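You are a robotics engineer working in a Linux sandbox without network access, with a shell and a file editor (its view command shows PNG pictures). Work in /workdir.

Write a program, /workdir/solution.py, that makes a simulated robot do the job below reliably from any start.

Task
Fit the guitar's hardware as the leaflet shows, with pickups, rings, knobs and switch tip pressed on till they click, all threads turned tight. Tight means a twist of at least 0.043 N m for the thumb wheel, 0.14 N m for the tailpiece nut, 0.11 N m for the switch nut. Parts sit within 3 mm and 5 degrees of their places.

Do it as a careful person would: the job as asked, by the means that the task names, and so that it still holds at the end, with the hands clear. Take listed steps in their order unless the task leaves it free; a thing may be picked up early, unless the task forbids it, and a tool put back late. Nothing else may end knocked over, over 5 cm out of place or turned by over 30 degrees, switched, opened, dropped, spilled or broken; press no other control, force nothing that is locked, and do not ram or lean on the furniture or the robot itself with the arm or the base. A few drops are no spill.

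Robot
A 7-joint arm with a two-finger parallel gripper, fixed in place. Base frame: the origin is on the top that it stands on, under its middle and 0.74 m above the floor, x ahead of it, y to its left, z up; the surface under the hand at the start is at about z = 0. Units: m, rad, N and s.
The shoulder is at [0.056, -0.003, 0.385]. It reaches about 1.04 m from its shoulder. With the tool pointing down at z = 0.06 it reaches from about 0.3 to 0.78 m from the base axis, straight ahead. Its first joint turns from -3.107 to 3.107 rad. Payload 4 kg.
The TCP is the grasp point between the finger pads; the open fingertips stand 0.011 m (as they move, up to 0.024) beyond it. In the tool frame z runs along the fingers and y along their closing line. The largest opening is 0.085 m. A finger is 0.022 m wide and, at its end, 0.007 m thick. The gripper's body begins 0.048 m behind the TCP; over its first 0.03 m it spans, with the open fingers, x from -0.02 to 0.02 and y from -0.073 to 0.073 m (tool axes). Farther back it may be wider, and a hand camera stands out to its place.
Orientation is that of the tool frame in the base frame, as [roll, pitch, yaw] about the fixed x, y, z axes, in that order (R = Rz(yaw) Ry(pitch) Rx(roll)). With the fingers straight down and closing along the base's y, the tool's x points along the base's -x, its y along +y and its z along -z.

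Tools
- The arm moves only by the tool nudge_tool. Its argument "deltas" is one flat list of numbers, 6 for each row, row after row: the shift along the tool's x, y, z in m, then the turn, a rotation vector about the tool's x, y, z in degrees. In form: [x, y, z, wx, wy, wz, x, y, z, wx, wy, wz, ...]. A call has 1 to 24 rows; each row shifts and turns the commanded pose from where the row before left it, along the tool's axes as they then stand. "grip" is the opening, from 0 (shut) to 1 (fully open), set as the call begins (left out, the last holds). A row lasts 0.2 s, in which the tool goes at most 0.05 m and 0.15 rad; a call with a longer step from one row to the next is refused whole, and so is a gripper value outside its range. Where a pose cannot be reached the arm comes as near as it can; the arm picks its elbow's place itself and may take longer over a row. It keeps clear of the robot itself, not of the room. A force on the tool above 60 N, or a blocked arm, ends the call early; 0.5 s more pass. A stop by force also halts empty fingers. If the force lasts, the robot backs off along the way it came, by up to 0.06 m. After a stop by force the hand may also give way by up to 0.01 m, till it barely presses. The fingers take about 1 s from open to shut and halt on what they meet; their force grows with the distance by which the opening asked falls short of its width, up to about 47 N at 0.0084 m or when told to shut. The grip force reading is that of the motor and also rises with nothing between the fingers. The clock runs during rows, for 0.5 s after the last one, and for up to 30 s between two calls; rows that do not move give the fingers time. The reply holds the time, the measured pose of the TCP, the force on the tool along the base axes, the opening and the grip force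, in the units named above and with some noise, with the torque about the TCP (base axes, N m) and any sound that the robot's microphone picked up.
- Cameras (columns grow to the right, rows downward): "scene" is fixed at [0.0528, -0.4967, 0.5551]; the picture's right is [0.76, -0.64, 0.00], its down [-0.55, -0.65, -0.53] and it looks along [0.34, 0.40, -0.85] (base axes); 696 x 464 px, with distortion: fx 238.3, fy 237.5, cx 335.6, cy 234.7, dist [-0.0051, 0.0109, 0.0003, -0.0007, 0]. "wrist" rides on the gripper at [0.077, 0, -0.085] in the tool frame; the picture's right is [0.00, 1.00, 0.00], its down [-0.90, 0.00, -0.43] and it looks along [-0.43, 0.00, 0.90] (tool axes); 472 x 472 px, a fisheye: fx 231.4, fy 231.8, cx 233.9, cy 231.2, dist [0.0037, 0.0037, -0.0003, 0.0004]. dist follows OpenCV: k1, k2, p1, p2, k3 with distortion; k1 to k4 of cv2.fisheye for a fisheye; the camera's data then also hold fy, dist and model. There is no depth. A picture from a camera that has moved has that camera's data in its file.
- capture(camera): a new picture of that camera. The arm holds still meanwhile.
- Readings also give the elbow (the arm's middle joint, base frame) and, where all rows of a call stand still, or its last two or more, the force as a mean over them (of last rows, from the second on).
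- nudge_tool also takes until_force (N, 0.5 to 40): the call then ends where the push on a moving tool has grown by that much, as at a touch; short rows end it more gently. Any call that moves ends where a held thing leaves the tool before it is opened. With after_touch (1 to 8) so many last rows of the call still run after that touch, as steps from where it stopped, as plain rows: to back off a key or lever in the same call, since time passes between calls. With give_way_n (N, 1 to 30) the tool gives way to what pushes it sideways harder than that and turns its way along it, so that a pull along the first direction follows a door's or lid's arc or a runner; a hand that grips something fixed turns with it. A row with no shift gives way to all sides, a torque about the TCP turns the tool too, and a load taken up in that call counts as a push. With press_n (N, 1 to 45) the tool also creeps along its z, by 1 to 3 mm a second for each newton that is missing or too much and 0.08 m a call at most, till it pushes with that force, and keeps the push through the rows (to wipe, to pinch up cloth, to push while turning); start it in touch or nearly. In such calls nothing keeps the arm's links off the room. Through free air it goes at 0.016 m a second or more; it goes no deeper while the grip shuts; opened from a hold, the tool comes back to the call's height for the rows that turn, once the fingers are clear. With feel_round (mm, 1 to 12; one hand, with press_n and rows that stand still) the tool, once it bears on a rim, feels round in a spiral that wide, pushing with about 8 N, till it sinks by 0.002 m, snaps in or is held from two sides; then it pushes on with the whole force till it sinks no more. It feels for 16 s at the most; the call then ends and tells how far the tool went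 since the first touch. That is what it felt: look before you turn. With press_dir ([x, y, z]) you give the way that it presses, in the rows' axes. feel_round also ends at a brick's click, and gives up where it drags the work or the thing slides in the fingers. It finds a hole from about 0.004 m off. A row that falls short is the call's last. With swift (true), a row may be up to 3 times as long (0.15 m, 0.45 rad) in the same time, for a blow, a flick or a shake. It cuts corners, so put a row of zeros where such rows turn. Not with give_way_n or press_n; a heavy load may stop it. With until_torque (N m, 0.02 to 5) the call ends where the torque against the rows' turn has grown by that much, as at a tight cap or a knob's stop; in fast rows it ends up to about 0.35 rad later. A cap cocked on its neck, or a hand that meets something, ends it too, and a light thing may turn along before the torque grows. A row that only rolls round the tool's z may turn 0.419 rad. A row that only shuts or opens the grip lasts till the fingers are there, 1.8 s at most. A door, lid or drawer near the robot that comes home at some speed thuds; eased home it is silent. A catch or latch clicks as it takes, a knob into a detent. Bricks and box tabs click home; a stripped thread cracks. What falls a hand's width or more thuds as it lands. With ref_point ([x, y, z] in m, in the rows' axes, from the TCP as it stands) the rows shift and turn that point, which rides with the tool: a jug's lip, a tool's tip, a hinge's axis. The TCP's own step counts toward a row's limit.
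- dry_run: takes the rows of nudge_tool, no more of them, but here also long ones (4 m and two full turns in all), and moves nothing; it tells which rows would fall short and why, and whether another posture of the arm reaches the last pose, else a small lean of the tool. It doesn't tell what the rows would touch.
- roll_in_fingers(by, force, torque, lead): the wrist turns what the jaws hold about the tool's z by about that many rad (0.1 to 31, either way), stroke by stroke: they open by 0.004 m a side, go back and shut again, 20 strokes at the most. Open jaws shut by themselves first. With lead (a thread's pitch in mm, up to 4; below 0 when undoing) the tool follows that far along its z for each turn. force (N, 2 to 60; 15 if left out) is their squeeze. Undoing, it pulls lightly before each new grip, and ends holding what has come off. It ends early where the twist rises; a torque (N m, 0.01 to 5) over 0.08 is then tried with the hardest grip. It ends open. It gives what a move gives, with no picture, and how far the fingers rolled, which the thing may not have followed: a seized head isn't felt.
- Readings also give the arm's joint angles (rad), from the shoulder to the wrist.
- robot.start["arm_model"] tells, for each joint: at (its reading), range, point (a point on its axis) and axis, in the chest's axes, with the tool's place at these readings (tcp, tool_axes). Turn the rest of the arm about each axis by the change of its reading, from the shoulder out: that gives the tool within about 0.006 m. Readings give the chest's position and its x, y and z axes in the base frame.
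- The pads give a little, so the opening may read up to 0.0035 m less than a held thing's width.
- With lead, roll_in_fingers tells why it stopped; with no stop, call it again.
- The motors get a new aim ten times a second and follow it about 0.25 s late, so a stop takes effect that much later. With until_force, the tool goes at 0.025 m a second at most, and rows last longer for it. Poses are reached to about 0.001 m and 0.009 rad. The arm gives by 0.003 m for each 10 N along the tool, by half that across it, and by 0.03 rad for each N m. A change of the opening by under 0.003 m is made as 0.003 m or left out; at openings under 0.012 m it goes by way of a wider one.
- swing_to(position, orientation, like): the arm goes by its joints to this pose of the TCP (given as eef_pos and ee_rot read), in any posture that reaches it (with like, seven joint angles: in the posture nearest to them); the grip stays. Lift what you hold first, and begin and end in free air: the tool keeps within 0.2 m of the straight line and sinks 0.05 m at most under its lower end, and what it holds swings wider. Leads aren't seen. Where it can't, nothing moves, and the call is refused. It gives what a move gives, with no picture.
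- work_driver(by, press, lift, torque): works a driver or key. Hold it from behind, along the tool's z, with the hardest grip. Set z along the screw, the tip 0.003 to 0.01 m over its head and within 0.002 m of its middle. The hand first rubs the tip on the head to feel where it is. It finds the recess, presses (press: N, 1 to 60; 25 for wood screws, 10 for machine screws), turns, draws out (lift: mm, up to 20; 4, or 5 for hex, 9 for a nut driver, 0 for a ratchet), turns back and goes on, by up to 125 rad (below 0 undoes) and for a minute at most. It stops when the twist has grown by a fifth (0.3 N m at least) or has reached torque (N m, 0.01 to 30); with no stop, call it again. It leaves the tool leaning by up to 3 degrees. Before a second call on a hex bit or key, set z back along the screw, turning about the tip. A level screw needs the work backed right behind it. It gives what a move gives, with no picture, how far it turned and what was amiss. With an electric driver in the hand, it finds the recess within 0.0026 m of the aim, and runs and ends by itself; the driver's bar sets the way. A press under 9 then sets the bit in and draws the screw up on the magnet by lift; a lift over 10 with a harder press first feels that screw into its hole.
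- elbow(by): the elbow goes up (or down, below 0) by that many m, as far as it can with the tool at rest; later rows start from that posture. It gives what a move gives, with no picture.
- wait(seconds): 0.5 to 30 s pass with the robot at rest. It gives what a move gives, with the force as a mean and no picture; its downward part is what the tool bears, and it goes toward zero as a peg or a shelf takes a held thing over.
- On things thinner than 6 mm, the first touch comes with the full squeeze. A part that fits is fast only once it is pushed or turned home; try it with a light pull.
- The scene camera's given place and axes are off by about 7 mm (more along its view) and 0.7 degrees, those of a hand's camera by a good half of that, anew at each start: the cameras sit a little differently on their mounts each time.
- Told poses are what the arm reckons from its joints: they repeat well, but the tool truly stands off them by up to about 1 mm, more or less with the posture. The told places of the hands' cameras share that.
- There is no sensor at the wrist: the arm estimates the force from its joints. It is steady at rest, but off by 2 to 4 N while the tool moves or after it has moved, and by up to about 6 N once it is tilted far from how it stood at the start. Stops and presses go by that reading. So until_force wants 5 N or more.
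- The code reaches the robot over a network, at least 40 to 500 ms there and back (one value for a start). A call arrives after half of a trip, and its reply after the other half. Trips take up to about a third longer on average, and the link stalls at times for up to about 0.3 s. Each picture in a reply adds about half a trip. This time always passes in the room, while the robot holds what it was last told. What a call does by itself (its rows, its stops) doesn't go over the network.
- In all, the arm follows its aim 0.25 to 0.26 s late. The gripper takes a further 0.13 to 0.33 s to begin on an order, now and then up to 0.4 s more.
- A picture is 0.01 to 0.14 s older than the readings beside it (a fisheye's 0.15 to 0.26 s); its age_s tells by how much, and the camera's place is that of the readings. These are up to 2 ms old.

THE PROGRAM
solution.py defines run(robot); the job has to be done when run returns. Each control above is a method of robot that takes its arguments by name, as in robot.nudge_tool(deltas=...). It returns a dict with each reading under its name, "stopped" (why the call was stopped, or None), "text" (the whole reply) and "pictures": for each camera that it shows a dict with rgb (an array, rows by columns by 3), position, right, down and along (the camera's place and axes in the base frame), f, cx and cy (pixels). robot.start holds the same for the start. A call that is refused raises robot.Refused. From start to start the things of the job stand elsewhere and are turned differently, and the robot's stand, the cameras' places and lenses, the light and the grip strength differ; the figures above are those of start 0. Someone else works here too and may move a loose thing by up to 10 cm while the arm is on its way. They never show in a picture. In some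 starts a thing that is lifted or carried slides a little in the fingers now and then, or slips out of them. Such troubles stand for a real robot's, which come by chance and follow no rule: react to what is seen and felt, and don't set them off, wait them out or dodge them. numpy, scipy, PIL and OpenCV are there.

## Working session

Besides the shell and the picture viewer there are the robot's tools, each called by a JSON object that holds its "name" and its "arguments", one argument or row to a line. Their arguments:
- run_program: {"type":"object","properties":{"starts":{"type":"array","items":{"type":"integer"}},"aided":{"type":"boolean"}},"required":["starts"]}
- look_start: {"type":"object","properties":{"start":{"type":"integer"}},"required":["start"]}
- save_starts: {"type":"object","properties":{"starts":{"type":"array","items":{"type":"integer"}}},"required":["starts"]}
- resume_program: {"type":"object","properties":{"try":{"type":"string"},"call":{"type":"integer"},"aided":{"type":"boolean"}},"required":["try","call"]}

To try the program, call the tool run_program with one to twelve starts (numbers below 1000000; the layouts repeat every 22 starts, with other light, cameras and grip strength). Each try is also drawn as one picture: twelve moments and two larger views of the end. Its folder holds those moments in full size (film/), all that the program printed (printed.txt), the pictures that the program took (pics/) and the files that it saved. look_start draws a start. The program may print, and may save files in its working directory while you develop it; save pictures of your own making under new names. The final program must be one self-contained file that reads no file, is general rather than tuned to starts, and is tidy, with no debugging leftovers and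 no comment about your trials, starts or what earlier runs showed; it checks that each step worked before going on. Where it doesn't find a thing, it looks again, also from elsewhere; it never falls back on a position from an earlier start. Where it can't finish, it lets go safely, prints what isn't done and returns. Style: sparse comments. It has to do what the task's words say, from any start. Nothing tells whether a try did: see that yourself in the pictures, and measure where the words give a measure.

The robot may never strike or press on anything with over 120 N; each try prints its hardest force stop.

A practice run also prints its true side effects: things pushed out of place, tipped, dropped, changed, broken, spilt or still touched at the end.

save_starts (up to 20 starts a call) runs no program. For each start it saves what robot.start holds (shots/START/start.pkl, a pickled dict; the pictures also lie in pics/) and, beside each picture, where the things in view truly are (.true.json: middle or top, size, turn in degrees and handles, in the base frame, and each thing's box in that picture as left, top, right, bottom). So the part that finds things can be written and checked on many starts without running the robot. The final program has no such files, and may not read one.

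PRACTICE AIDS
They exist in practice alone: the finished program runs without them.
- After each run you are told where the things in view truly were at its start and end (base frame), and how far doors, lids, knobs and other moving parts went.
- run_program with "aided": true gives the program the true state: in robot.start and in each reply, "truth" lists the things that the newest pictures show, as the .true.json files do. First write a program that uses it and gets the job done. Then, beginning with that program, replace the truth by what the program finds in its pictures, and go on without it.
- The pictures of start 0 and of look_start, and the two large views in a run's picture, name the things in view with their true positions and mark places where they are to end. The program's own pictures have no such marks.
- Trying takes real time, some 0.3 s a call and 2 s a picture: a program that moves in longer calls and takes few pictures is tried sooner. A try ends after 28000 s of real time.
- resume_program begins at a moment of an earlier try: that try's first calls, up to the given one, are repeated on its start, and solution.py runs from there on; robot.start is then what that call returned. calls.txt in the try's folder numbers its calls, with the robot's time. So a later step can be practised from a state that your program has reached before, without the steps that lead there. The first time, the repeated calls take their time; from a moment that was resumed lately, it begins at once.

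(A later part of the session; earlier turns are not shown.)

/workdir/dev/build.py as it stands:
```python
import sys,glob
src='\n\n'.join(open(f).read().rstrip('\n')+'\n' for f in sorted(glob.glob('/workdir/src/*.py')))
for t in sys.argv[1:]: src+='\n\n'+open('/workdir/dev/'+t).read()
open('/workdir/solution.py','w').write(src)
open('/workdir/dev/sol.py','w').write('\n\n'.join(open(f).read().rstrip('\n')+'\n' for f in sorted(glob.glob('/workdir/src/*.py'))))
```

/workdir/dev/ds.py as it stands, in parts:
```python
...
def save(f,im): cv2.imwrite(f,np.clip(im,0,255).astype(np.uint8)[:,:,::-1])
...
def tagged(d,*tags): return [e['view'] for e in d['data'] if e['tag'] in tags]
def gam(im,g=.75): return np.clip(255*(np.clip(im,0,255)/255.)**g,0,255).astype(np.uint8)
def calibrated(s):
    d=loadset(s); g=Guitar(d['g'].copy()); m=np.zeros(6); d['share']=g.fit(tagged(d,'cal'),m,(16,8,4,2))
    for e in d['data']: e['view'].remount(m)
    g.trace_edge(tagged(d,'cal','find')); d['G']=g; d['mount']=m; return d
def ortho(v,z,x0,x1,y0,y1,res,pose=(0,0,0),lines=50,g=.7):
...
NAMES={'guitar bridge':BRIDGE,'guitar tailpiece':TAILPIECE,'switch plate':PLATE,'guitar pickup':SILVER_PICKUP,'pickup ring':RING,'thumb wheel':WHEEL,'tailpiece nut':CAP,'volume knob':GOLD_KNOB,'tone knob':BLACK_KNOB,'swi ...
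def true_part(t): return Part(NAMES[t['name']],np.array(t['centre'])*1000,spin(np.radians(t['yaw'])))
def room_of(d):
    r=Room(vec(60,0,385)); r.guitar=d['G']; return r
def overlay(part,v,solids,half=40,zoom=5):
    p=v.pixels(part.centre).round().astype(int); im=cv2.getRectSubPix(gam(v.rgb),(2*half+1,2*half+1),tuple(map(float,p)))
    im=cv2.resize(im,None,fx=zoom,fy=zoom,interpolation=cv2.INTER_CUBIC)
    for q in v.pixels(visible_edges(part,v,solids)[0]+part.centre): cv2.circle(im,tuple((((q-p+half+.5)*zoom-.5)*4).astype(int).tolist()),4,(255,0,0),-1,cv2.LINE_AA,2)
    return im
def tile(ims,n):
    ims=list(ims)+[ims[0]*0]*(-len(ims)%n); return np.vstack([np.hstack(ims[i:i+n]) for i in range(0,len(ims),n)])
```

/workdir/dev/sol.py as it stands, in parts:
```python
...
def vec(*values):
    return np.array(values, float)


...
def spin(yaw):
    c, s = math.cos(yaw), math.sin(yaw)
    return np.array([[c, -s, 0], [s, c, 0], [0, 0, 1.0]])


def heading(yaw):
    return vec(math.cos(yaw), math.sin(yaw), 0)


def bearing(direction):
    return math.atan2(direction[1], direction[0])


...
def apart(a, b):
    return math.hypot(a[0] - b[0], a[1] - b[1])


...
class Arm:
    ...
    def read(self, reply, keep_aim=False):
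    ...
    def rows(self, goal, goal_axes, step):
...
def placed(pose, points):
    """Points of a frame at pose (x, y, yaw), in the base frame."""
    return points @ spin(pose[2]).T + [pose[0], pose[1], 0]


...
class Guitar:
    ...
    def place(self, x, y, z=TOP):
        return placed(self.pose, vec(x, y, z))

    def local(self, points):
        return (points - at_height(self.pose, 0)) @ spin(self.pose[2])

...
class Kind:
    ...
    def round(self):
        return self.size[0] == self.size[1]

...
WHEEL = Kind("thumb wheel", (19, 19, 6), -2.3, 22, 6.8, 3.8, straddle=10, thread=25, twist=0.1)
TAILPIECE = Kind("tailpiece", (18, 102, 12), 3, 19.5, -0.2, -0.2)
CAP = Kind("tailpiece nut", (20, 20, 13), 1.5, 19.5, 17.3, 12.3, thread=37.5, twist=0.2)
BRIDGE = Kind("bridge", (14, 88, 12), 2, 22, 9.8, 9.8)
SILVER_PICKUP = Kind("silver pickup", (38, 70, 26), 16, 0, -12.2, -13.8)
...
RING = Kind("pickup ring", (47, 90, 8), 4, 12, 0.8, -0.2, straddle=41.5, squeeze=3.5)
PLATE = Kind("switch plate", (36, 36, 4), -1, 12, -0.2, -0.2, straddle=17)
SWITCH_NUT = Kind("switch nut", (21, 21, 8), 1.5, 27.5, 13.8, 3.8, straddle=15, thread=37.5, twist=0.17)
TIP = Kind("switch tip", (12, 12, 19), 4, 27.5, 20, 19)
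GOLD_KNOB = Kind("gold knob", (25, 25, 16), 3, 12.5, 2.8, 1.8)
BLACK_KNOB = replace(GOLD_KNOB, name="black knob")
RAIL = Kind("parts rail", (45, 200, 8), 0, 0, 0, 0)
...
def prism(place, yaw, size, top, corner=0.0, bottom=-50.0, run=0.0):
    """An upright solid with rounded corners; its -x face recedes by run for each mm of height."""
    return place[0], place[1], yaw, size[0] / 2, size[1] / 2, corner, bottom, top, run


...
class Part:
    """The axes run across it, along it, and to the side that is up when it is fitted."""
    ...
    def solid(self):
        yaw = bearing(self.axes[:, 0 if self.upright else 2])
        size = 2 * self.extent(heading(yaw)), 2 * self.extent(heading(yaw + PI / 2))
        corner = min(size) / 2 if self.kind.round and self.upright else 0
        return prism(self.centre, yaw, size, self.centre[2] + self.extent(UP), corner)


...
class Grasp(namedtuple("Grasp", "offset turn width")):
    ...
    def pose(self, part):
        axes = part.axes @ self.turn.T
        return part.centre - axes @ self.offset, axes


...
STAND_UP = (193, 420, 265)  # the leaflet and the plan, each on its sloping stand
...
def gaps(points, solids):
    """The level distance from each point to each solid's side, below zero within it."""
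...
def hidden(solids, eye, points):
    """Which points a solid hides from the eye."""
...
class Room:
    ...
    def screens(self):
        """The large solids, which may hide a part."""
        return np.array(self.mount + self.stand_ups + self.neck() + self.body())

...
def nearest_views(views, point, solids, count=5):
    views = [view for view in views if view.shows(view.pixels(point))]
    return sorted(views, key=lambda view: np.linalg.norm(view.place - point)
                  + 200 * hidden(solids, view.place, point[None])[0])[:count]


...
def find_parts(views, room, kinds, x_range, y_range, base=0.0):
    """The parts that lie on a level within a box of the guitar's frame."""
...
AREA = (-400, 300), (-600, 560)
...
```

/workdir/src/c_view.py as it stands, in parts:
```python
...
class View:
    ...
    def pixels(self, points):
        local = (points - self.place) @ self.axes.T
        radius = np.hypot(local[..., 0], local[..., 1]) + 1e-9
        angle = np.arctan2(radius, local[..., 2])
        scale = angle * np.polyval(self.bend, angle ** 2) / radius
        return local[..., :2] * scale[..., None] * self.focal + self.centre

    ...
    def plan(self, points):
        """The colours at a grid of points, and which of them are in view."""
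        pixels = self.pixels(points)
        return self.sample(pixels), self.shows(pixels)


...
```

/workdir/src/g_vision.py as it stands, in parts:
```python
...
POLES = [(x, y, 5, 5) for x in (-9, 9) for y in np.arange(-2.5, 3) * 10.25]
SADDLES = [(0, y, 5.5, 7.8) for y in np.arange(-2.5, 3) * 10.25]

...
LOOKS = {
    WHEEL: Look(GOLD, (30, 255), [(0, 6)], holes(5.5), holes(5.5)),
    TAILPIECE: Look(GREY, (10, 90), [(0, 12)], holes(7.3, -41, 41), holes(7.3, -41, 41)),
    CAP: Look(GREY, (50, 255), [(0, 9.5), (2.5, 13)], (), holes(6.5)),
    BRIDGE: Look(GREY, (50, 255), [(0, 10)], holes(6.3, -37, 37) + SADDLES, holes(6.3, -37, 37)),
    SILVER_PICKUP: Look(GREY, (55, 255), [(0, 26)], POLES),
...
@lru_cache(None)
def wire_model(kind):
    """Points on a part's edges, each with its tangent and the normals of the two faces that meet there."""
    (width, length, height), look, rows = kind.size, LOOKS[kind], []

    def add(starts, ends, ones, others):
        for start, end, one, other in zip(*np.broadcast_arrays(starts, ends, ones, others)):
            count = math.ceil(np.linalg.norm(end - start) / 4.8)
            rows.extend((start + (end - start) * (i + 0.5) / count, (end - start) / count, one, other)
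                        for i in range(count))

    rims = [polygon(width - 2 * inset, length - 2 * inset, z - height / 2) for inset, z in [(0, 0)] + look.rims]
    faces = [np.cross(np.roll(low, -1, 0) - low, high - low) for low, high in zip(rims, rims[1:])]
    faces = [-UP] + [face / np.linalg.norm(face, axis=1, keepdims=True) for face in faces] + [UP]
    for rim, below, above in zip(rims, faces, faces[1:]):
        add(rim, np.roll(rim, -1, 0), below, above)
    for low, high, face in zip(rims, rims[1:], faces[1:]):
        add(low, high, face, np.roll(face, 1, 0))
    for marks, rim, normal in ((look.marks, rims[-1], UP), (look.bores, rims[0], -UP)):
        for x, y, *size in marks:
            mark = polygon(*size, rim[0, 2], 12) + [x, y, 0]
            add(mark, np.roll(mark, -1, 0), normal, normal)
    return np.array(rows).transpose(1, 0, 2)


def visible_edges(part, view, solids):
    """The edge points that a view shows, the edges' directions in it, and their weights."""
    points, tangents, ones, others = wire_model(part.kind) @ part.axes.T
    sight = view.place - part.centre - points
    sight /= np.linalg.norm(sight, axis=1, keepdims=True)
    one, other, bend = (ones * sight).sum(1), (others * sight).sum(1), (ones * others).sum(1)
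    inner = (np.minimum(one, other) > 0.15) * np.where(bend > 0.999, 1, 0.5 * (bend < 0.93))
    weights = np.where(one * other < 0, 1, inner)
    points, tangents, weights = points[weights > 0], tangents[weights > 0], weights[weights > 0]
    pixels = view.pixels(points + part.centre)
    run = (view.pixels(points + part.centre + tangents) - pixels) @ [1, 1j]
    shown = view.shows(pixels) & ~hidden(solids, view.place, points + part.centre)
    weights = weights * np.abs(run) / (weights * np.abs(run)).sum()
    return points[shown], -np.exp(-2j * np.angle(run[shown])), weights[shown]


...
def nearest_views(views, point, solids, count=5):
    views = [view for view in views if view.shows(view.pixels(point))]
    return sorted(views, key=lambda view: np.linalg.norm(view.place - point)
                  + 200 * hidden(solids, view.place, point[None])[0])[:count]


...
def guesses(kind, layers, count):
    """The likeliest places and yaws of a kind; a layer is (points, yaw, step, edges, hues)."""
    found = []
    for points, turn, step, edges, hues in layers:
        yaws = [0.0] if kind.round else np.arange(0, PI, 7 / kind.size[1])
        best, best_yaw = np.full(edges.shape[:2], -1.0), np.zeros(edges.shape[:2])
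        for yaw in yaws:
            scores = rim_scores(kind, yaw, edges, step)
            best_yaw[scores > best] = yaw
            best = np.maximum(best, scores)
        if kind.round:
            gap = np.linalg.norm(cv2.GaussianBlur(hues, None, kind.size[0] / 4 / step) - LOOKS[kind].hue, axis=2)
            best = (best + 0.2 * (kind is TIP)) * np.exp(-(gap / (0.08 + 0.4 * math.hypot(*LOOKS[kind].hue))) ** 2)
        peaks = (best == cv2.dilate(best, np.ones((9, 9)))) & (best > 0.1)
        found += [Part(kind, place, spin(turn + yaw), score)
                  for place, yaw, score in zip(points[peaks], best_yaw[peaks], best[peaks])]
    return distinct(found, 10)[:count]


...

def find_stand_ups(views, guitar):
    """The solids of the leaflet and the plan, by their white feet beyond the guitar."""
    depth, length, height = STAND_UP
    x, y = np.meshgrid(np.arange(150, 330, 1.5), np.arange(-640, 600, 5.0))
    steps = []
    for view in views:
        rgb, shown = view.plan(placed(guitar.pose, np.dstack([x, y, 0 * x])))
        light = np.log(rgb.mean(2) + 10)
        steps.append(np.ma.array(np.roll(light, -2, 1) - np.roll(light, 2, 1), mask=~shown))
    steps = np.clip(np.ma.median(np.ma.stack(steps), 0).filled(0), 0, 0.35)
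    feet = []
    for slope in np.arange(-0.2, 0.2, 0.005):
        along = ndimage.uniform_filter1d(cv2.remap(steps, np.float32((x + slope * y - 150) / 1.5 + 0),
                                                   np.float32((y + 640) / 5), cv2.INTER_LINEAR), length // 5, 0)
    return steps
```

View /workdir/tmp/a.png

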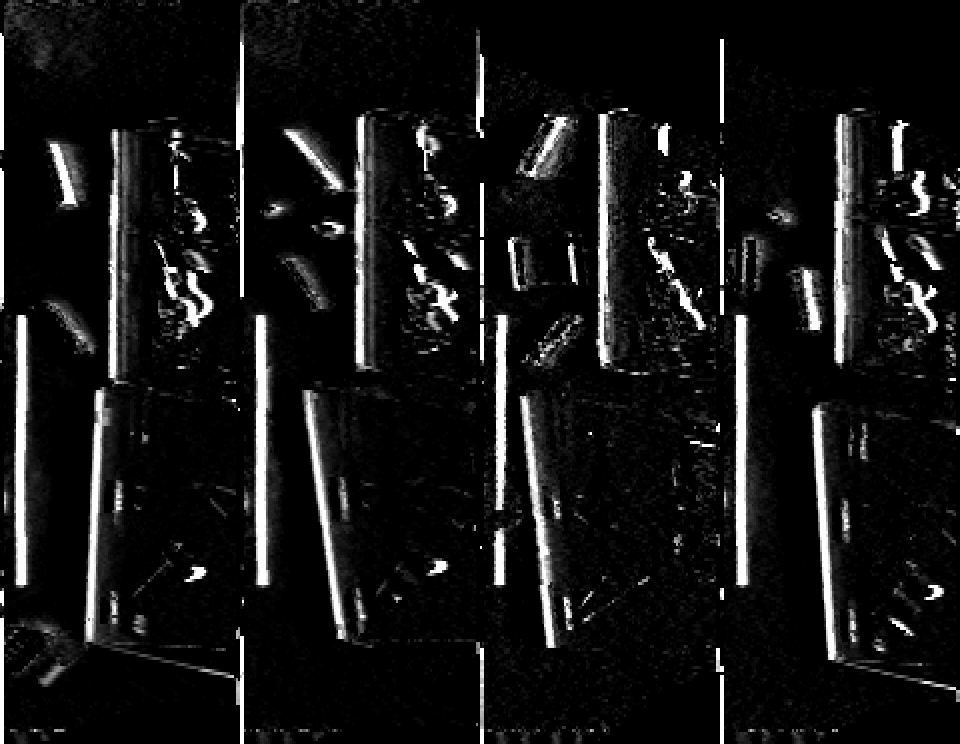

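```bash
cd /workdir && python - <<'E'
s=open('src/g_vision.py').read()
i=s.index('def find_stand_ups')
s=s[:i]+'''def find_stand_ups(views, guitar):
    """The solids of the leaflet and the plan, by their white feet beyond the guitar's mat."""
    depth, length, height = STAND_UP
    x, y = np.meshgrid(np.arange(170, 330, 1.5), np.arange(-680, 680, 5.0))
    steps = []
    for view in views:
        rgb, shown = view.plan(placed(guitar.pose, np.dstack([x, y, 0 * x])))
        light = np.log(rgb.mean(2) + 10)
        steps.append(np.ma.array(cv2.Sobel(light, -1, 1, 0, ksize=1), mask=~shown))
    steps, feet = np.clip(np.ma.median(np.ma.stack(steps), 0).filled(0), 0, 0.2), []
    for slope in np.arange(-0.2, 0.2, 0.005):
        line = np.zeros((length // 5, 61), np.float32)
        line[np.arange(len(line)), np.round(30 + slope * np.linspace(-0.5, 0.5, len(line)) * length / 1.5).astype(int)] = 1
        match = cv2.filter2D(steps, -1, line / len(line), borderType=cv2.BORDER_CONSTANT)
        feet += zip(match.max(1), x[0, match.argmax(1)], y[:, 0], np.full(len(y), -slope))
    solids, taken = [], []
    for score, foot_x, foot_y, yaw in sorted(feet, reverse=True):
        if score > 0.08 and all(abs(foot_y - other) > 0.9 * length for other in taken):
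            taken.append(foot_y)
            middle = placed(guitar.pose, vec(foot_x, foot_y, 0) + depth / 2 * heading(yaw))
            solids.append(prism(middle, guitar.pose[2] + yaw, (depth, length + 20), height, run=depth / height))
    return solids[:2]
'''
open('src/g_vision.py','w').write(s)
E
python dev/build.py && cat > /tmp/t1.py <<'E'
import sys,time; sys.path.insert(0,'/workdir/dev')
from ds import *
for s in (2,3,5,8):
    d=calibrated(s); G=d['G']; t=time.time()
    sv=tagged(d,'survey')
    su=find_stand_ups(sv,G)
    print(s,time.time()-t)
    for p in su: print('  ',G.local(vec(p[0],p[1],0))[:2]-[96.5,0],np.degrees(p[2]-G.pose[2]))
    for t in d['truth']:
        if t['name'] in('guitar leaflet','guitar plan'): print('  T',G.local(np.array(t['centre'])*1000)[:2]-[96.5,0],t['yaw'],t['size'])
E
python /tmp/t1.py
```

```text
2 0.25246524810791016
   [219.49 221.45] 0.859436692696226
   [ 234.5 -215. ] -9.54166404439055e-15
3 0.23486065864562988
   [ 239. -235.] -9.54166404439055e-15
   [211.8  213.73] -3.7242256683503636
5 0.23303747177124023
   [ 240.5 -240. ] -9.54166404439055e-15
   [192.38 225.18] -2.864788975654128
  T [191.25 222.45] -93.0 [0.42, 0.193, 0.265]
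  T [ 238.96 -240.37] -90.0 [0.42, 0.193, 0.265]
8 0.22566556930541992
   [226.96 247.11] -1.7188733853924807
   [ 239. -240.] -9.54166404439055e-15
  T [225.43 242.35] -92.0 [0.42, 0.193, 0.265]
  T [ 236.6  -241.67] -90.0 [0.42, 0.193, 0.265]
```

```bash
cd /workdir && cat > /tmp/t2.py <<'E'
import sys,time; sys.path.insert(0,'/workdir/dev')
from ds import *
KINDS=[RAIL,WHEEL,TAILPIECE,CAP,BRIDGE,SILVER_PICKUP,RING,PLATE,SWITCH_NUT,TIP,GOLD_KNOB,BLACK_KNOB]
for s in map(int,sys.argv[1:]):
    d=calibrated(s); G=d['G']; t=time.time(); room=room_of(d)
    sv=tagged(d,'survey','under')
    room.stand_ups=find_stand_ups(sv,G)
    parts=find_parts(sv,room,KINDS,*AREA)
    print('start',s,'t',round(time.time()-t,1),'rail',G.local(room.rail.centre),round(room.rail.score,2),np.degrees(bearing(room.rail.axes[:,0])))
    T=[true_part(t) for t in d['truth'] if t['name'] in NAMES]
    for p in sorted(parts,key=lambda p:-p.score):
        if p.score<.1: continue
        q=min(T,key=lambda q:apart(q.centre,p.centre))
        print('  %-15s %.2f'%(p.kind.name,p.score),G.local(p.centre).round(),'up %.2f'%p.axes[2,2],('~%s %s'%(q.kind.name,(p.centre-q.centre).round(1)) if apart(q.centre,p.centre)<40 else ''))
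    print('  missed',[(q.kind.name,G.local(q.centre).round()) for q in T if not any(apart(q.centre,p.centre)<5 and p.kind.size==q.kind.size and p.score>.1 for p in parts)])
E
python /tmp/t2.py 2 3
```

```text
start 2 t 15.6 rail [-134.16 -230.86    4.  ] 0.54 0.45193461817415276
  switch plate    0.77 [-134. -256.   18.] up 1.00 ~switch plate [ 0.4 -0.1  0. ]
  black knob      0.75 [ -49. -319.    8.] up 1.00 ~black knob [ 0.8 -0.3  0. ]
  black knob      0.69 [-286. -212.    8.] up 1.00 ~black knob [0.6 0.3 0. ]
  pickup ring     0.68 [ 101. -191.    4.] up 1.00 ~pickup ring [ 0.1 -0.4  0. ]
  black pickup    0.68 [-229.  485.   13.] up 1.00 ~silver pickup [ 0.6 -0.4  0. ]
  tailpiece       0.67 [ 185. -352.    6.] up 1.00 ~tailpiece [-0.4 -0.9  0. ]
  gold knob       0.63 [ -57. -255.    8.] up 1.00 ~gold knob [ 0.5 -0.8  0. ]
  gold knob       0.61 [ -69. -156.    8.] up 1.00 ~gold knob [ 0.6 -0.2  0. ]
  switch nut      0.59 [-134. -306.   20.] up 1.00 ~switch nut [ 0.5 -0.   0. ]
  thumb wheel     0.58 [-146. -191.   11.] up 1.00 ~thumb wheel [ 0.  -0.1  0. ]
  thumb wheel     0.54 [-134. -156.   19.] up 1.00 ~thumb wheel [0.5 0.2 0. ]
  silver pickup   0.50 [154. 435.  13.] up 1.00 ~silver pickup [ 0.6 -0.9  0. ]
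  tailpiece nut   0.49 [-134. -306.   22.] up 1.00 ~switch nut [ 0.4 -0.1  2.5]
  tailpiece nut   0.46 [-255. -386.    6.] up 1.00 ~tailpiece nut [-0.1  0.4 -0.5]
  switch tip      0.45 [-293. -286.    6.] up 0.00 
  tailpiece       0.43 [-174.  158.    6.] up 1.00 
  tailpiece       0.43 [-174.  171.    6.] up 1.00 
  black pickup    0.41 [-235.  477.   13.] up 1.00 ~silver pickup [-5.3 -9.   0. ]
  tailpiece nut   0.40 [-345. -339.    6.] up 1.00 ~tailpiece nut [ 0.   0.8 -0.5]
  tailpiece       0.39 [-174.  195.    6.] up 1.00 
  switch nut      0.38 [-256. -386.    4.] up 1.00 ~tailpiece nut [-0.6  0.6 -3. ]
  tailpiece       0.38 [-174.  214.    6.] up 1.00 
  bridge          0.35 [193. -96.   6.] up 1.00 ~bridge [ 0.  -0.9  0. ]
  switch nut      0.33 [-345. -338.    4.] up 1.00 ~tailpiece nut [-0.1  1.5 -3. ]
  pickup ring     0.29 [  16. -211.    4.] up 1.00 ~pickup ring [ 0.3 -0.5  0. ]
  pickup ring     0.28 [-136. -166.   12.] up 1.00 ~thumb wheel [-1.6 -9.9 -7. ]
  black pickup    0.27 [-240.  468.   13.] up 1.00 ~silver pickup [-11.1 -17.5   0. ]
  switch nut      0.27 [-285. -212.    4.] up 1.00 ~black knob [ 1.1  0.1 -4. ]
  thumb wheel     0.27 [ -70. -153.    3.] up 1.00 ~gold knob [-0.3  2.8 -5. ]
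  black pickup    0.25 [-217.  502.   13.] up 1.00 ~silver pickup [12.2 16.5  0. ]
  pickup ring     0.25 [-136. -285.   12.] up 1.00 ~switch nut [-1.4 21.1 -8. ]
  bridge          0.25 [156. 187.   9.] up 1.00 
  bridge          0.24 [213. 102.   6.] up 1.00 
  bridge          0.24 [212. 145.   6.] up 1.00 
  bridge          0.23 [212. 111.   6.] up 1.00 
  black knob      0.22 [ 182. -393.    8.] up 1.00 
  black knob      0.22 [-347. -342.    8.] up 1.00 ~tailpiece nut [-1.4 -2.4  1. ]
  thumb wheel     0.20 [ -54. -255.    3.] up 1.00 ~gold knob [ 3.3 -0.9 -5. ]
  switch nut      0.20 [ -50. -320.    4.] up 1.00 ~black knob [-1.  -0.8 -4. ]
  pickup ring     0.20 [-136. -178.   12.] up 1.00 ~thumb wheel [ 9.3 12.9  1. ]
  tailpiece nut   0.18 [-236.  457.    6.] up 1.00 ~silver pickup [ -6.5 -28.5  -6.5]
  switch plate    0.16 [-255. -388.    2.] up 1.00 ~tailpiece nut [-0.4 -1.2 -5. ]
  tailpiece nut   0.16 [-225.  514.    6.] up 1.00 ~silver pickup [ 4.5 28.2 -6.5]
  gold knob       0.16 [-144. -189.    8.] up 1.00 ~thumb wheel [ 1.2  2.5 -3. ]
  switch plate    0.15 [-346. -341.    2.] up 1.00 ~tailpiece nut [-0.4 -1.7 -5. ]
  switch plate    0.14 [ -48. -314.    2.] up 1.00 ~black knob [ 1.5  5.2 -6. ]
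  gold knob       0.14 [-132. -158.   16.] up 1.00 ~thumb wheel [ 2.2 -2.  -3. ]
  black knob      0.11 [-250. -388.    8.] up 1.00 ~tailpiece nut [ 5.2 -1.5  1. ]
  missed []
start 3 t 14.4 rail [-134.96 -230.56    4.  ] 0.53 0.27391701067697044
  switch plate    0.78 [-135. -256.   18.] up 1.00 ~switch plate [ 1.  -0.3  0. ]
  pickup ring     0.73 [  99. -191.    4.] up 1.00 ~pickup ring [0.4 0.4 0. ]
  black pickup    0.66 [-262.  350.   13.] up 1.00 ~silver pickup [-0.7 -1.1  0. ]
  black knob      0.66 [-141. -350.    8.] up 1.00 ~black knob [ 1.5 -0.3  0. ]
  gold knob       0.64 [-281. -406.    8.] up 1.00 ~gold knob [ 0.9 -0.3  0. ]
  black knob      0.64 [ 209. -261.    8.] up 1.00 ~black knob [1.1 0.9 0. ]
  tailpiece       0.61 [ 192. -376.    6.] up 1.00 ~tailpiece [1.1 1.  0. ]
  gold knob       0.59 [ -72. -150.    8.] up 1.00 ~gold knob [ 0.9 -0.1  0. ]
  switch nut      0.58 [-135. -306.   20.] up 1.00 ~switch nut [ 1.1 -0.2  0. ]
  silver pickup   0.55 [-62. 438.  13.] up 1.00 ~silver pickup [-0.6 -0.4  0. ]
  pickup ring     0.53 [  16. -318.    4.] up 1.00 ~pickup ring [ 0.1 -0.2  0. ]
  thumb wheel     0.52 [-135. -206.   19.] up 1.00 ~thumb wheel [ 0.7 -0.2  0. ]
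  tailpiece       0.45 [-174.  182.    6.] up 1.00 
  tailpiece nut   0.45 [-252. -318.    6.] up 1.00 ~tailpiece nut [ 0.2 -0.  -0.5]
  tailpiece       0.45 [-174.  191.    6.] up 1.00 
  black pickup    0.44 [-252.  352.   13.] up 1.00 ~silver pickup [9.1 1.3 0. ]
  tailpiece       0.43 [-174.  149.    6.] up 1.00 
  tailpiece       0.43 [-174.  158.    6.] up 1.00 
  tailpiece nut   0.42 [-215. -202.    6.] up 1.00 ~tailpiece nut [ 1.1 -0.5 -0.5]
  switch nut      0.40 [-253. -318.    4.] up 1.00 ~tailpiece nut [-0.  -0.1 -3. ]
  bridge          0.36 [ 188. -169.    6.] up 1.00 ~bridge [0.2 0.4 0. ]
  switch plate    0.33 [-285. -407.    2.] up 1.00 ~gold knob [-3.5 -1.5 -6. ]
  switch nut      0.33 [-215. -202.    4.] up 1.00 ~tailpiece nut [ 1.5 -1.  -3. ]
  switch tip      0.32 [ 168. -292.    6.] up -0.00 ~switch tip [0.5 1.1 0. ]
  black pickup    0.31 [-281.  345.   13.] up 1.00 ~silver pickup [-20.5  -6.1   0. ]
  thumb wheel     0.30 [ -72. -154.    3.] up 1.00 ~gold knob [ 1.3 -3.6 -5. ]
  pickup ring     0.27 [-138. -169.   12.] up 1.00 ~thumb wheel [-5.6 -1.9 -4. ]
  thumb wheel     0.25 [-131. -167.   11.] up 1.00 ~thumb wheel [ 1.4 -0.3 -5. ]
  thumb wheel     0.24 [-279. -404.    3.] up 1.00 ~gold knob [ 2.8  2.3 -5. ]
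  bridge          0.24 [157. 190.   6.] up 1.00 
  black knob      0.24 [ 175. -413.    8.] up 1.00 ~tailpiece [-16.1 -35.8   2. ]
  pickup ring     0.23 [-134. -284.   12.] up 1.00 ~switch nut [ 2.6 21.5 -8. ]
  bridge          0.23 [ 239. -326.    6.] up 1.00 
  gold knob       0.22 [-135. -203.   16.] up 1.00 ~thumb wheel [ 1.5  2.7 -3. ]
  black knob      0.19 [ 204. -339.    8.] up 1.00 ~tailpiece [12.3 38.   2. ]
  bridge          0.19 [ 241. -232.    6.] up 1.00 
  bridge          0.19 [ 237. -204.    6.] up 1.00 
  switch nut      0.18 [-140. -348.    4.] up 1.00 ~black knob [ 2.5  1.8 -4. ]
  switch plate    0.18 [-252. -319.    2.] up 1.00 ~tailpiece nut [ 0.6 -0.6 -5. ]
  pickup ring     0.17 [-135. -177.   12.] up 1.00 ~thumb wheel [ -2.7 -10.9  -4. ]
  switch plate    0.17 [-147. -347.    2.] up 1.00 ~black knob [-4.7  2.5 -6. ]
  black knob      0.16 [-218. -203.    8.] up 1.00 ~tailpiece nut [-2.1 -1.3  1. ]
  switch plate    0.13 [ 206. -262.    2.] up 1.00 ~black knob [-1.3 -0.2 -6. ]
  tailpiece nut   0.13 [-293.  352.    6.] up 1.00 ~silver pickup [-32.3   1.1  -6.5]
  black pickup    0.10 [184. 158.  13.] up 1.00 
  missed []
```

```bash
cd /workdir && cat > /tmp/t3.py <<'E'
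import sys,time; sys.path.insert(0,'/workdir/dev')
from ds import *
ims=[]
for s in (2,3):
    d=calibrated(s); G=d['G']; room=room_of(d); sv=tagged(d,'survey','under'); so=room.screens()
    for t in d['truth']:
        if t['name'] in('guitar bridge',):
            p=true_part(t)
            for v in [e['view'] for e in d['data'] if e['tag']=='close' and e['part']['name']==t['name']]+nearest_views(sv,p.centre,so,2):
                ims.append(overlay(p,v,so,70,2)); 
                im=cv2.getRectSubPix(gam(v.rgb),(141,141),tuple(map(float,v.pixels(p.centre).round()))); ims.append(cv2.resize(im,None,fx=2,fy=2,interpolation=cv2.INTER_CUBIC))
    p=Part(TAILPIECE,G.place(-174,170,6),spin(G.pose[2]))
    for v in nearest_views(sv,p.centre,so,2): ims.append(overlay(p,v,so,70,2))
save('tmp/a.png',tile(ims,5))
E
python /tmp/t3.py
```

```text
(no output)
```

View /workdir/tmp/a.png

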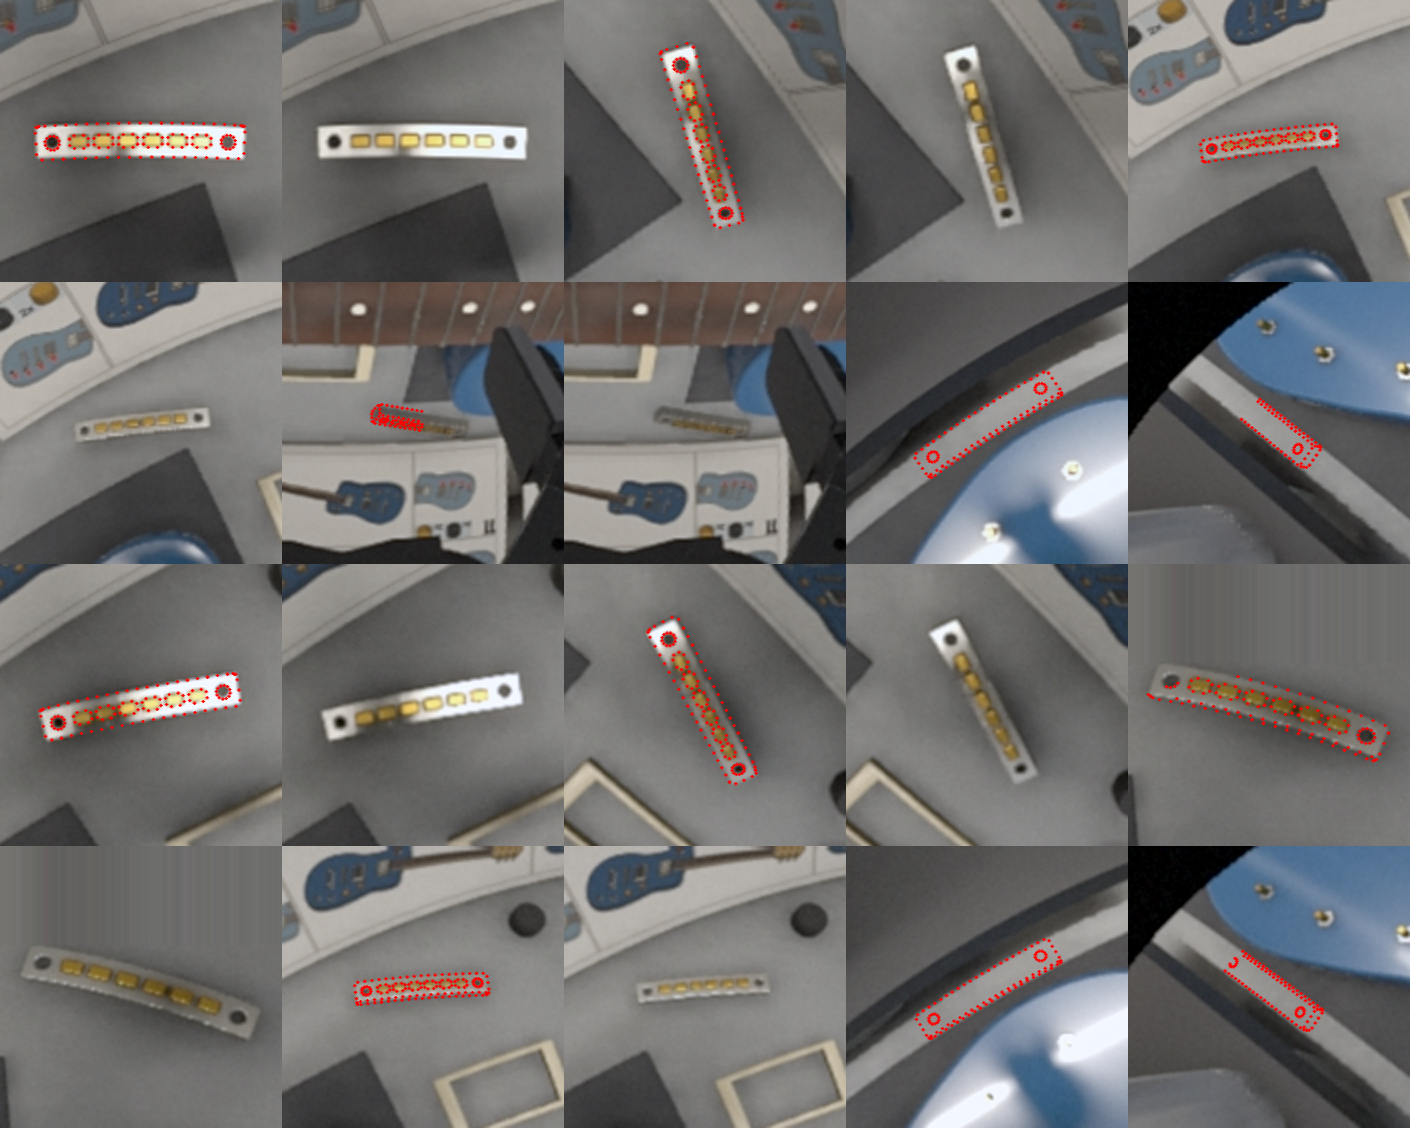

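```bash
cd /workdir && python - <<'E'
s=open('src/g_vision.py').read()
s=s.replace('''    weights = np.where(one * other < 0, 1, inner)
''','''    weights = np.where(one * other < 0, 1, inner)
    if not part.kind.round:
        weights /= np.where(np.abs(tangents @ part.axes[:, 1]) > 0.99 * np.linalg.norm(tangents, axis=1),
                            part.kind.size[1] / part.kind.size[0], 1)
''')
open('src/g_vision.py','w').write(s)
E
python dev/build.py; cat > /tmp/t4.py <<'E'
import sys,time; sys.path.insert(0,'/workdir/dev')
from ds import *
KINDS=[RAIL,WHEEL,TAILPIECE,CAP,BRIDGE,SILVER_PICKUP,RING,PLATE,SWITCH_NUT,TIP,GOLD_KNOB,BLACK_KNOB]
def clash(a,b): return any(gaps(p.centre[None],np.array([q.solid()]))[0,0]<max(min(p.kind.size[:2])/2-12,-2.5) for p,q in((a,b),(b,a)))
for s in map(int,sys.argv[1:]):
    d=calibrated(s); G=d['G']; t=time.time(); room=room_of(d)
    sv=tagged(d,'survey','under')
    room.stand_ups=find_stand_ups(sv,G)
    parts=find_parts(sv,room,KINDS,*AREA)
    print('start',s,'t',round(time.time()-t,1),'rail',G.local(room.rail.centre),round(room.rail.score,2),np.degrees(bearing(room.rail.axes[:,0])))
    T=[true_part(t) for t in d['truth'] if t['name'] in NAMES]
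    kept=[]
    for p in sorted(parts,key=lambda p:-p.score):
        if p.score>.1 and not any(clash(p,q) for q in kept): kept.append(p)
    good=[];bad=[]
    for p in kept:
        q=min(T,key=lambda q:apart(q.centre,p.centre))
        if apart(q.centre,p.centre)<5 and p.kind.size==q.kind.size: good.append('%s %.2f%s'%(p.kind.name,p.score,'' if np.linalg.norm(p.centre-q.centre)<2 else (p.centre-q.centre).round(1)))
        else: bad.append('%s %.2f %s'%(p.kind.name,p.score,G.local(p.centre).round()))
    print('  OK',', '.join(good)); print('  FALSE',', '.join(bad))
    print('  missed',[(q.kind.name,G.local(q.centre).round()) for q in T if not any(apart(q.centre,p.centre)<5 and p.kind.size==q.kind.size for p in kept)])
E
(python /tmp/t4.py 2 3 > /tmp/o1 &  python /tmp/t4.py 5 8 > /tmp/o2; wait); cat /tmp/o1 /tmp/o2
```

```text
start 2 t 15.8 rail [-134.24 -230.89    4.  ] 0.54 0.3770188016431007
  OK switch plate 0.77, black knob 0.75, pickup ring 0.69, black knob 0.69, black pickup 0.67, gold knob 0.63, gold knob 0.61, switch nut 0.59, thumb wheel 0.58, tailpiece 0.56, thumb wheel 0.54, silver pickup 0.50, tailpiece nut 0.46, tailpiece nut 0.40, bridge 0.26, pickup ring 0.26
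  FALSE switch tip 0.45 [-293. -286.    6.], tailpiece 0.16 [-174.  159.    6.], tailpiece 0.15 [-174.  214.    6.]
  missed []
start 3 t 15.3 rail [-134.97 -230.56    4.  ] 0.51 0.2628081073798925
  OK switch plate 0.78, pickup ring 0.73, black knob 0.66, black pickup 0.65, gold knob 0.64, black knob 0.64, gold knob 0.59, switch nut 0.58, silver pickup 0.53, pickup ring 0.52, thumb wheel 0.52, tailpiece 0.52, tailpiece nut 0.45, tailpiece nut 0.42, switch tip 0.32, bridge 0.26, thumb wheel 0.25[ 1.4 -0.3 -5. ]
  FALSE tailpiece 0.19 [-174.  191.    6.], bridge 0.11 [ 251. -231.    6.]
  missed []
start 5 t 16.3 rail [-134.03 -231.52    4.  ] 0.44 -0.21530408565788986
  OK switch plate 0.76, pickup ring 0.67, black pickup 0.66, black knob 0.65, pickup ring 0.61, black knob 0.61, gold knob 0.56, gold knob 0.56, switch tip 0.55, tailpiece 0.54, thumb wheel 0.51, switch nut 0.50, silver pickup 0.48, tailpiece nut 0.47, tailpiece nut 0.45[-2.2  1.2 -0.5], thumb wheel 0.37
  FALSE tailpiece 0.16 [ 226. -213.    6.], tailpiece 0.14 [173. 205.   6.], tailpiece 0.11 [-175.  249.    6.]
  missed [('bridge', array([200., -76.,   6.]))]
start 8 t 15.5 rail [-135.26 -230.57    4.  ] 0.51 -0.14302275956339142
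  OK switch plate 0.78, pickup ring 0.74, black pickup 0.71, gold knob 0.66, black knob 0.66, switch nut 0.60, pickup ring 0.59, thumb wheel 0.58, thumb wheel 0.58, tailpiece 0.57, silver pickup 0.51, black knob 0.43, tailpiece nut 0.42, tailpiece nut 0.42, switch tip 0.42, bridge 0.33
  FALSE thumb wheel 0.26 [ -16. -276.    9.], tailpiece 0.18 [-174.  147.    6.], tailpiece 0.15 [-174.  221.    6.]
  missed [('gold knob', array([  -9., -274.,    8.]))]
```

```bash
cd /workdir && cat > /tmp/t3.py <<'E'
import sys,time; sys.path.insert(0,'/workdir/dev')
from ds import *
ims=[]
for s in (2,3,5,8):
    d=calibrated(s); G=d['G']; room=room_of(d); sv=tagged(d,'survey','under'); so=room.screens()
    for t in d['truth']:
        if t['name'] in('guitar bridge',):
            p=true_part(t); print(s,G.local(p.centre),t['yaw'])
            vs=[e['view'] for e in d['data'] if e['tag']=='close' and e['part']['name']==t['name']]+nearest_views(sv,p.centre,so,4)
            for v in (vs+vs)[:6]:
                ims.append(ortho(v,12,-20,20,-55,55,.25,(p.centre[0],p.centre[1],np.radians(t['yaw'])),10))
save('tmp/a.png',tile(ims,3))
E
python /tmp/t3.py
```

```text
2 [193.12 -95.3    6.  ] -21.0
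3 [ 188.02 -169.9     6.  ] -19.0
5 [199.85 -75.87   6.  ] 21.0
8 [ 164.17 -201.39    6.  ] 1.0
```

View /workdir/tmp/a.png

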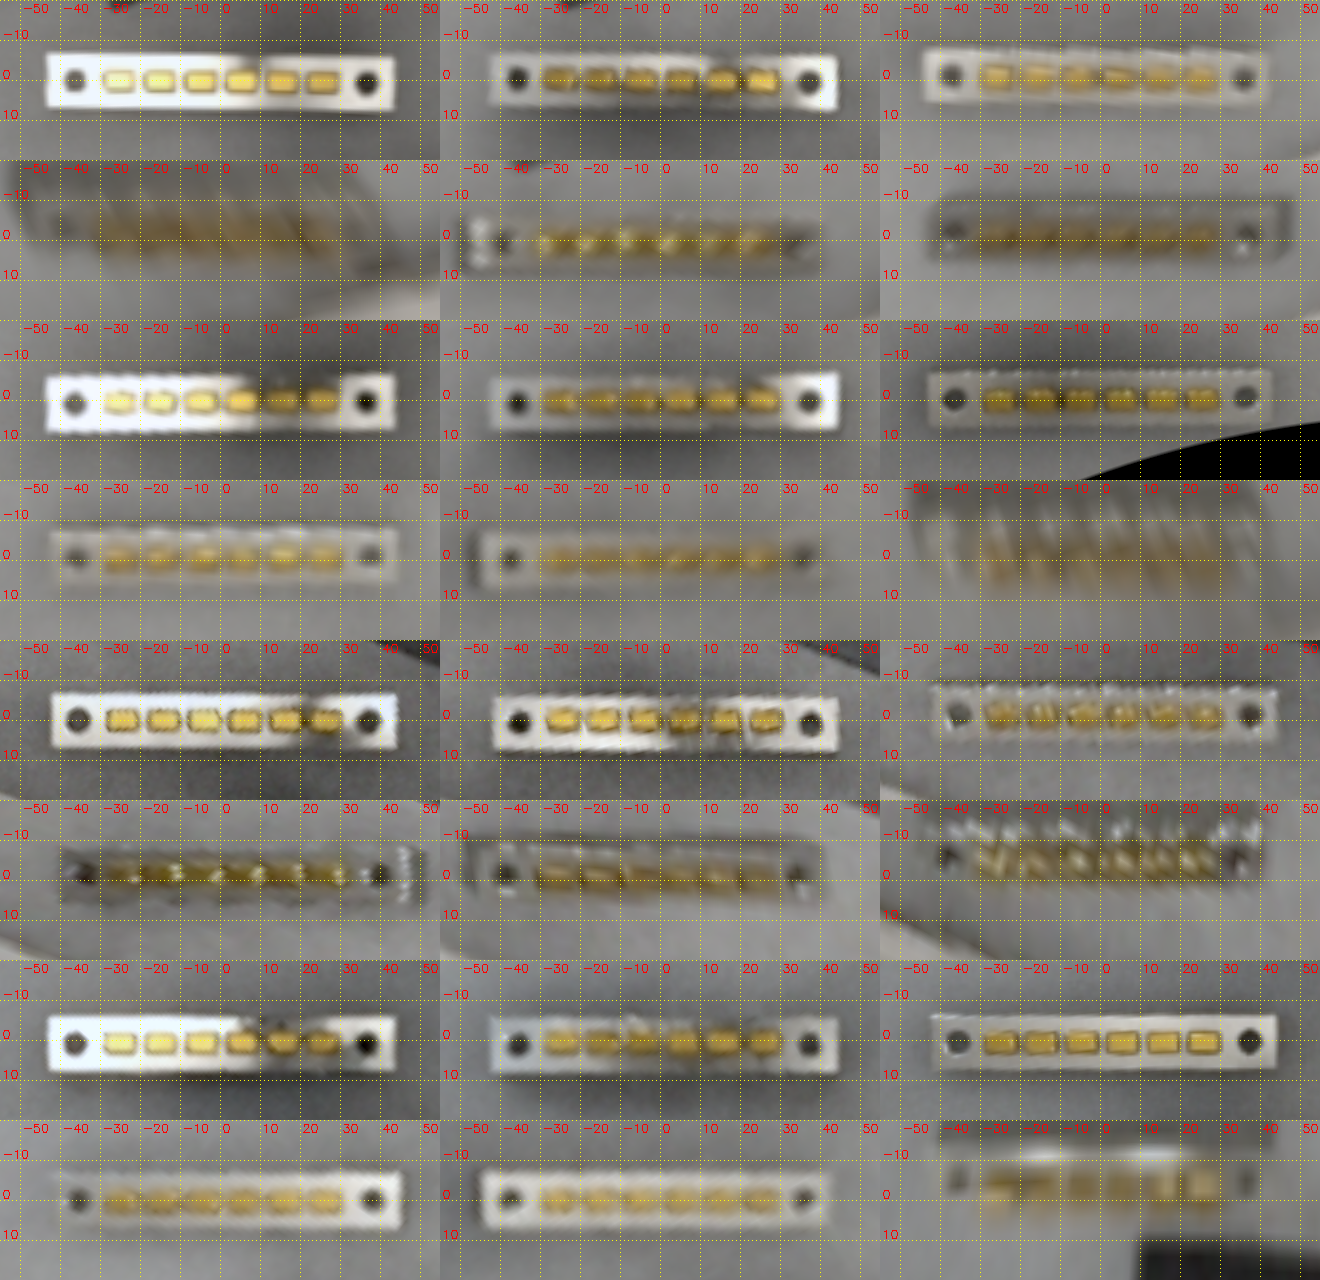

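```bash
cd /workdir && python - <<'E'
s=open('src/g_vision.py').read()
s=s.replace('''SADDLES = [(0, y, 5.5, 7.8) for y in np.arange(-2.5, 3) * 10.25]''','''SADDLES = [(0, 0, 5.5, 59)]''')
s=s.replace('''    return sorted(views, key=lambda view: np.linalg.norm(view.place - point)
                  + 200 * hidden(solids, view.place, point[None])[0])[:count]''','''    return sorted(views, key=lambda view: np.linalg.norm(view.place - point) ** 2 / view.place[2]
                  + 400 * hidden(solids, view.place, point[None])[0])[:count]''')
open('src/g_vision.py','w').write(s)
E
python dev/build.py; (python /tmp/t4.py 2 3 > /tmp/o1 &  python /tmp/t4.py 5 8 > /tmp/o2; wait); cat /tmp/o1 /tmp/o2
```

```text
start 2 t 16.6 rail [-133.79 -230.96    4.  ] 0.55 0.05952371331188366
  OK switch plate 0.77, black knob 0.75, pickup ring 0.72, black knob 0.69, black pickup 0.67, gold knob 0.65, gold knob 0.63, switch nut 0.59, tailpiece 0.56, thumb wheel 0.56, thumb wheel 0.54, silver pickup 0.50, tailpiece nut 0.46, pickup ring 0.45, tailpiece nut 0.40, bridge 0.38
  FALSE switch tip 0.45 [-293. -286.    6.], tailpiece 0.16 [-174.  159.    6.], tailpiece 0.15 [-174.  214.    6.]
  missed []
start 3 t 15.8 rail [-134.91 -230.56    4.  ] 0.52 0.22584414993591664
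  OK switch plate 0.78, pickup ring 0.73, black knob 0.69, black pickup 0.65, gold knob 0.64, black knob 0.64, gold knob 0.59, switch nut 0.58, thumb wheel 0.53, silver pickup 0.53, pickup ring 0.52, tailpiece 0.52, tailpiece nut 0.45, tailpiece nut 0.44, bridge 0.43, switch tip 0.32, thumb wheel 0.25[ 1.4 -0.3 -5. ]
  FALSE tailpiece 0.19 [-174.  191.    6.], bridge 0.12 [ 239. -325.    6.], bridge 0.12 [ 230. -204.    6.]
  missed []
start 5 t 16.2 rail [-134.03 -231.58    4.  ] 0.47 -0.21819297043204106
  OK switch plate 0.76, pickup ring 0.67, black pickup 0.66, black knob 0.65, gold knob 0.62, pickup ring 0.61, black knob 0.61, gold knob 0.56, switch tip 0.55, tailpiece 0.54, thumb wheel 0.52, switch nut 0.50, silver pickup 0.48, tailpiece nut 0.47, tailpiece nut 0.45[-2.2  1.2 -0.5], thumb wheel 0.40
  FALSE bridge 0.18 [ 170. -203.    6.], tailpiece 0.16 [ 226. -213.    6.], tailpiece 0.14 [173. 205.   6.], tailpiece 0.11 [-175.  249.    6.], bridge 0.10 [ 226. -113.    6.]
  missed [('bridge', array([200., -76.,   6.]))]
start 8 t 16.4 rail [-135.16 -230.66    4.  ] 0.51 -0.16274878759801675
  OK switch plate 0.78, pickup ring 0.74, black pickup 0.71, gold knob 0.67, black knob 0.66, thumb wheel 0.65, switch nut 0.60, pickup ring 0.59, thumb wheel 0.58, tailpiece 0.57, silver pickup 0.51, bridge 0.46, tailpiece nut 0.42, tailpiece nut 0.42, switch tip 0.42, black knob 0.40, gold knob 0.31
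  FALSE tailpiece 0.18 [-174.  147.    6.], tailpiece 0.15 [-174.  221.    6.]
  missed []
```

```bash
cd /workdir && python - <<'E'
s=open('src/g_vision.py').read()
s=s.replace('''        if kind.round:
            gap = np.linalg.norm(cv2.GaussianBlur(hues, None, kind.size[0] / 4 / step) - LOOKS[kind].hue, axis=2)
            best = (best + 0.2 * (kind is TIP)) * np.exp(-(gap / (0.08 + 0.4 * math.hypot(*LOOKS[kind].hue))) ** 2)
''','''        if kind.round or kind is BRIDGE:
            hue = SADDLES_HUE if kind is BRIDGE else LOOKS[kind].hue
            gap = np.linalg.norm(cv2.GaussianBlur(hues, None, kind.size[0] / 5 / step) - hue, axis=2)
            best = (best + 0.2 * (kind is TIP)) * np.exp(-(gap / (0.06 + 0.4 * math.hypot(*hue))) ** 2)
''')
s=s.replace('''SADDLES = [(0, 0, 5.5, 59)]''','''SADDLES, SADDLES_HUE = [(0, 0, 5.5, 59)], (0.06, 0.13)''')
s=s.replace('''def wire_model(kind):
    """Points on a part's edges, each with its tangent and the normals of the two faces that meet there."""''','''def wire_model(kind):
    """Points on a part's edges, each with its tangent and the normals of the two faces that meet there.

    A tangent's length is its weight, and a part's long edges weigh no more than its short ones."""''')
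s=s.replace('''            rows.extend((start + (end - start) * (i + 0.5) / count, (end - start) / count, one, other)
                        for i in range(count))''','''            tangent = (end - start) / count * [1, width / length, 1]
            rows.extend((start + (end - start) * (i + 0.5) / count, tangent, one, other) for i in range(count))''')
s=s.replace('''    if not part.kind.round:
        weights /= np.where(np.abs(tangents @ part.axes[:, 1]) > 0.99 * np.linalg.norm(tangents, axis=1),
                            part.kind.size[1] / part.kind.size[0], 1)
''','')
open('src/g_vision.py','w').write(s)
E
python dev/build.py; (python /tmp/t4.py 2 3 > /tmp/o1 &  python /tmp/t4.py 5 8 > /tmp/o2; wait); cat /tmp/o1 /tmp/o2
```

```text
start 2 t 17.0 rail [-133.79 -230.96    4.  ] 0.55 0.05952371331188366
  OK switch plate 0.77, black knob 0.75, pickup ring 0.72, black knob 0.69, black pickup 0.65, gold knob 0.65, gold knob 0.63, thumb wheel 0.56, tailpiece 0.56, thumb wheel 0.54, silver pickup 0.49, tailpiece nut 0.46, pickup ring 0.45, tailpiece nut 0.40, bridge 0.35
  FALSE switch tip 0.45 [-293. -286.    6.], bridge 0.18 [ -70. -137.    6.], bridge 0.16 [ -67. -236.    6.], bridge 0.16 [ -70. -176.    6.], tailpiece 0.14 [179. -31.   6.]
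  missed [('switch nut', array([-134., -306.,   20.]))]
start 3 t 16.4 rail [-134.92 -230.55    4.  ] 0.52 -179.76196564100388
  OK switch plate 0.78, pickup ring 0.73, black knob 0.69, gold knob 0.64, black knob 0.64, black pickup 0.62, gold knob 0.59, thumb wheel 0.53, silver pickup 0.52, pickup ring 0.52, tailpiece 0.51, tailpiece nut 0.45, tailpiece nut 0.44, bridge 0.37, switch tip 0.32, thumb wheel 0.25[ 1.4 -0.3 -5. ]
  FALSE bridge 0.16 [ -70. -168.    6.], bridge 0.13 [ -70. -133.    6.]
  missed [('switch nut', array([-137., -306.,   20.]))]
start 5 t 17.1 rail [-134.04 -231.58    4.  ] 0.47 -0.22065140962395388
  OK switch plate 0.76, pickup ring 0.67, black knob 0.65, black pickup 0.65, gold knob 0.62, pickup ring 0.61, black knob 0.61, gold knob 0.56, switch tip 0.55, tailpiece 0.53, thumb wheel 0.52, tailpiece nut 0.47, tailpiece nut 0.45[-2.2  1.2 -0.5], silver pickup 0.44, thumb wheel 0.40, bridge 0.25
  FALSE bridge 0.15 [ -69. -138.    6.], bridge 0.14 [ -69. -175.    6.]
  missed [('switch nut', array([-133., -307.,   20.]))]
start 8 t 16.4 rail [-135.16 -230.65    4.  ] 0.51 -0.16668615240305013
  OK switch plate 0.78, pickup ring 0.74, black pickup 0.69, gold knob 0.67, black knob 0.66, thumb wheel 0.65, switch nut 0.60, pickup ring 0.59, thumb wheel 0.58, tailpiece 0.57, silver pickup 0.48, tailpiece nut 0.42, tailpiece nut 0.42, switch tip 0.42, bridge 0.41, black knob 0.40, gold knob 0.31
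  FALSE bridge 0.16 [ -68. -169.    6.], bridge 0.15 [ -71. -136.    6.]
  missed []
```

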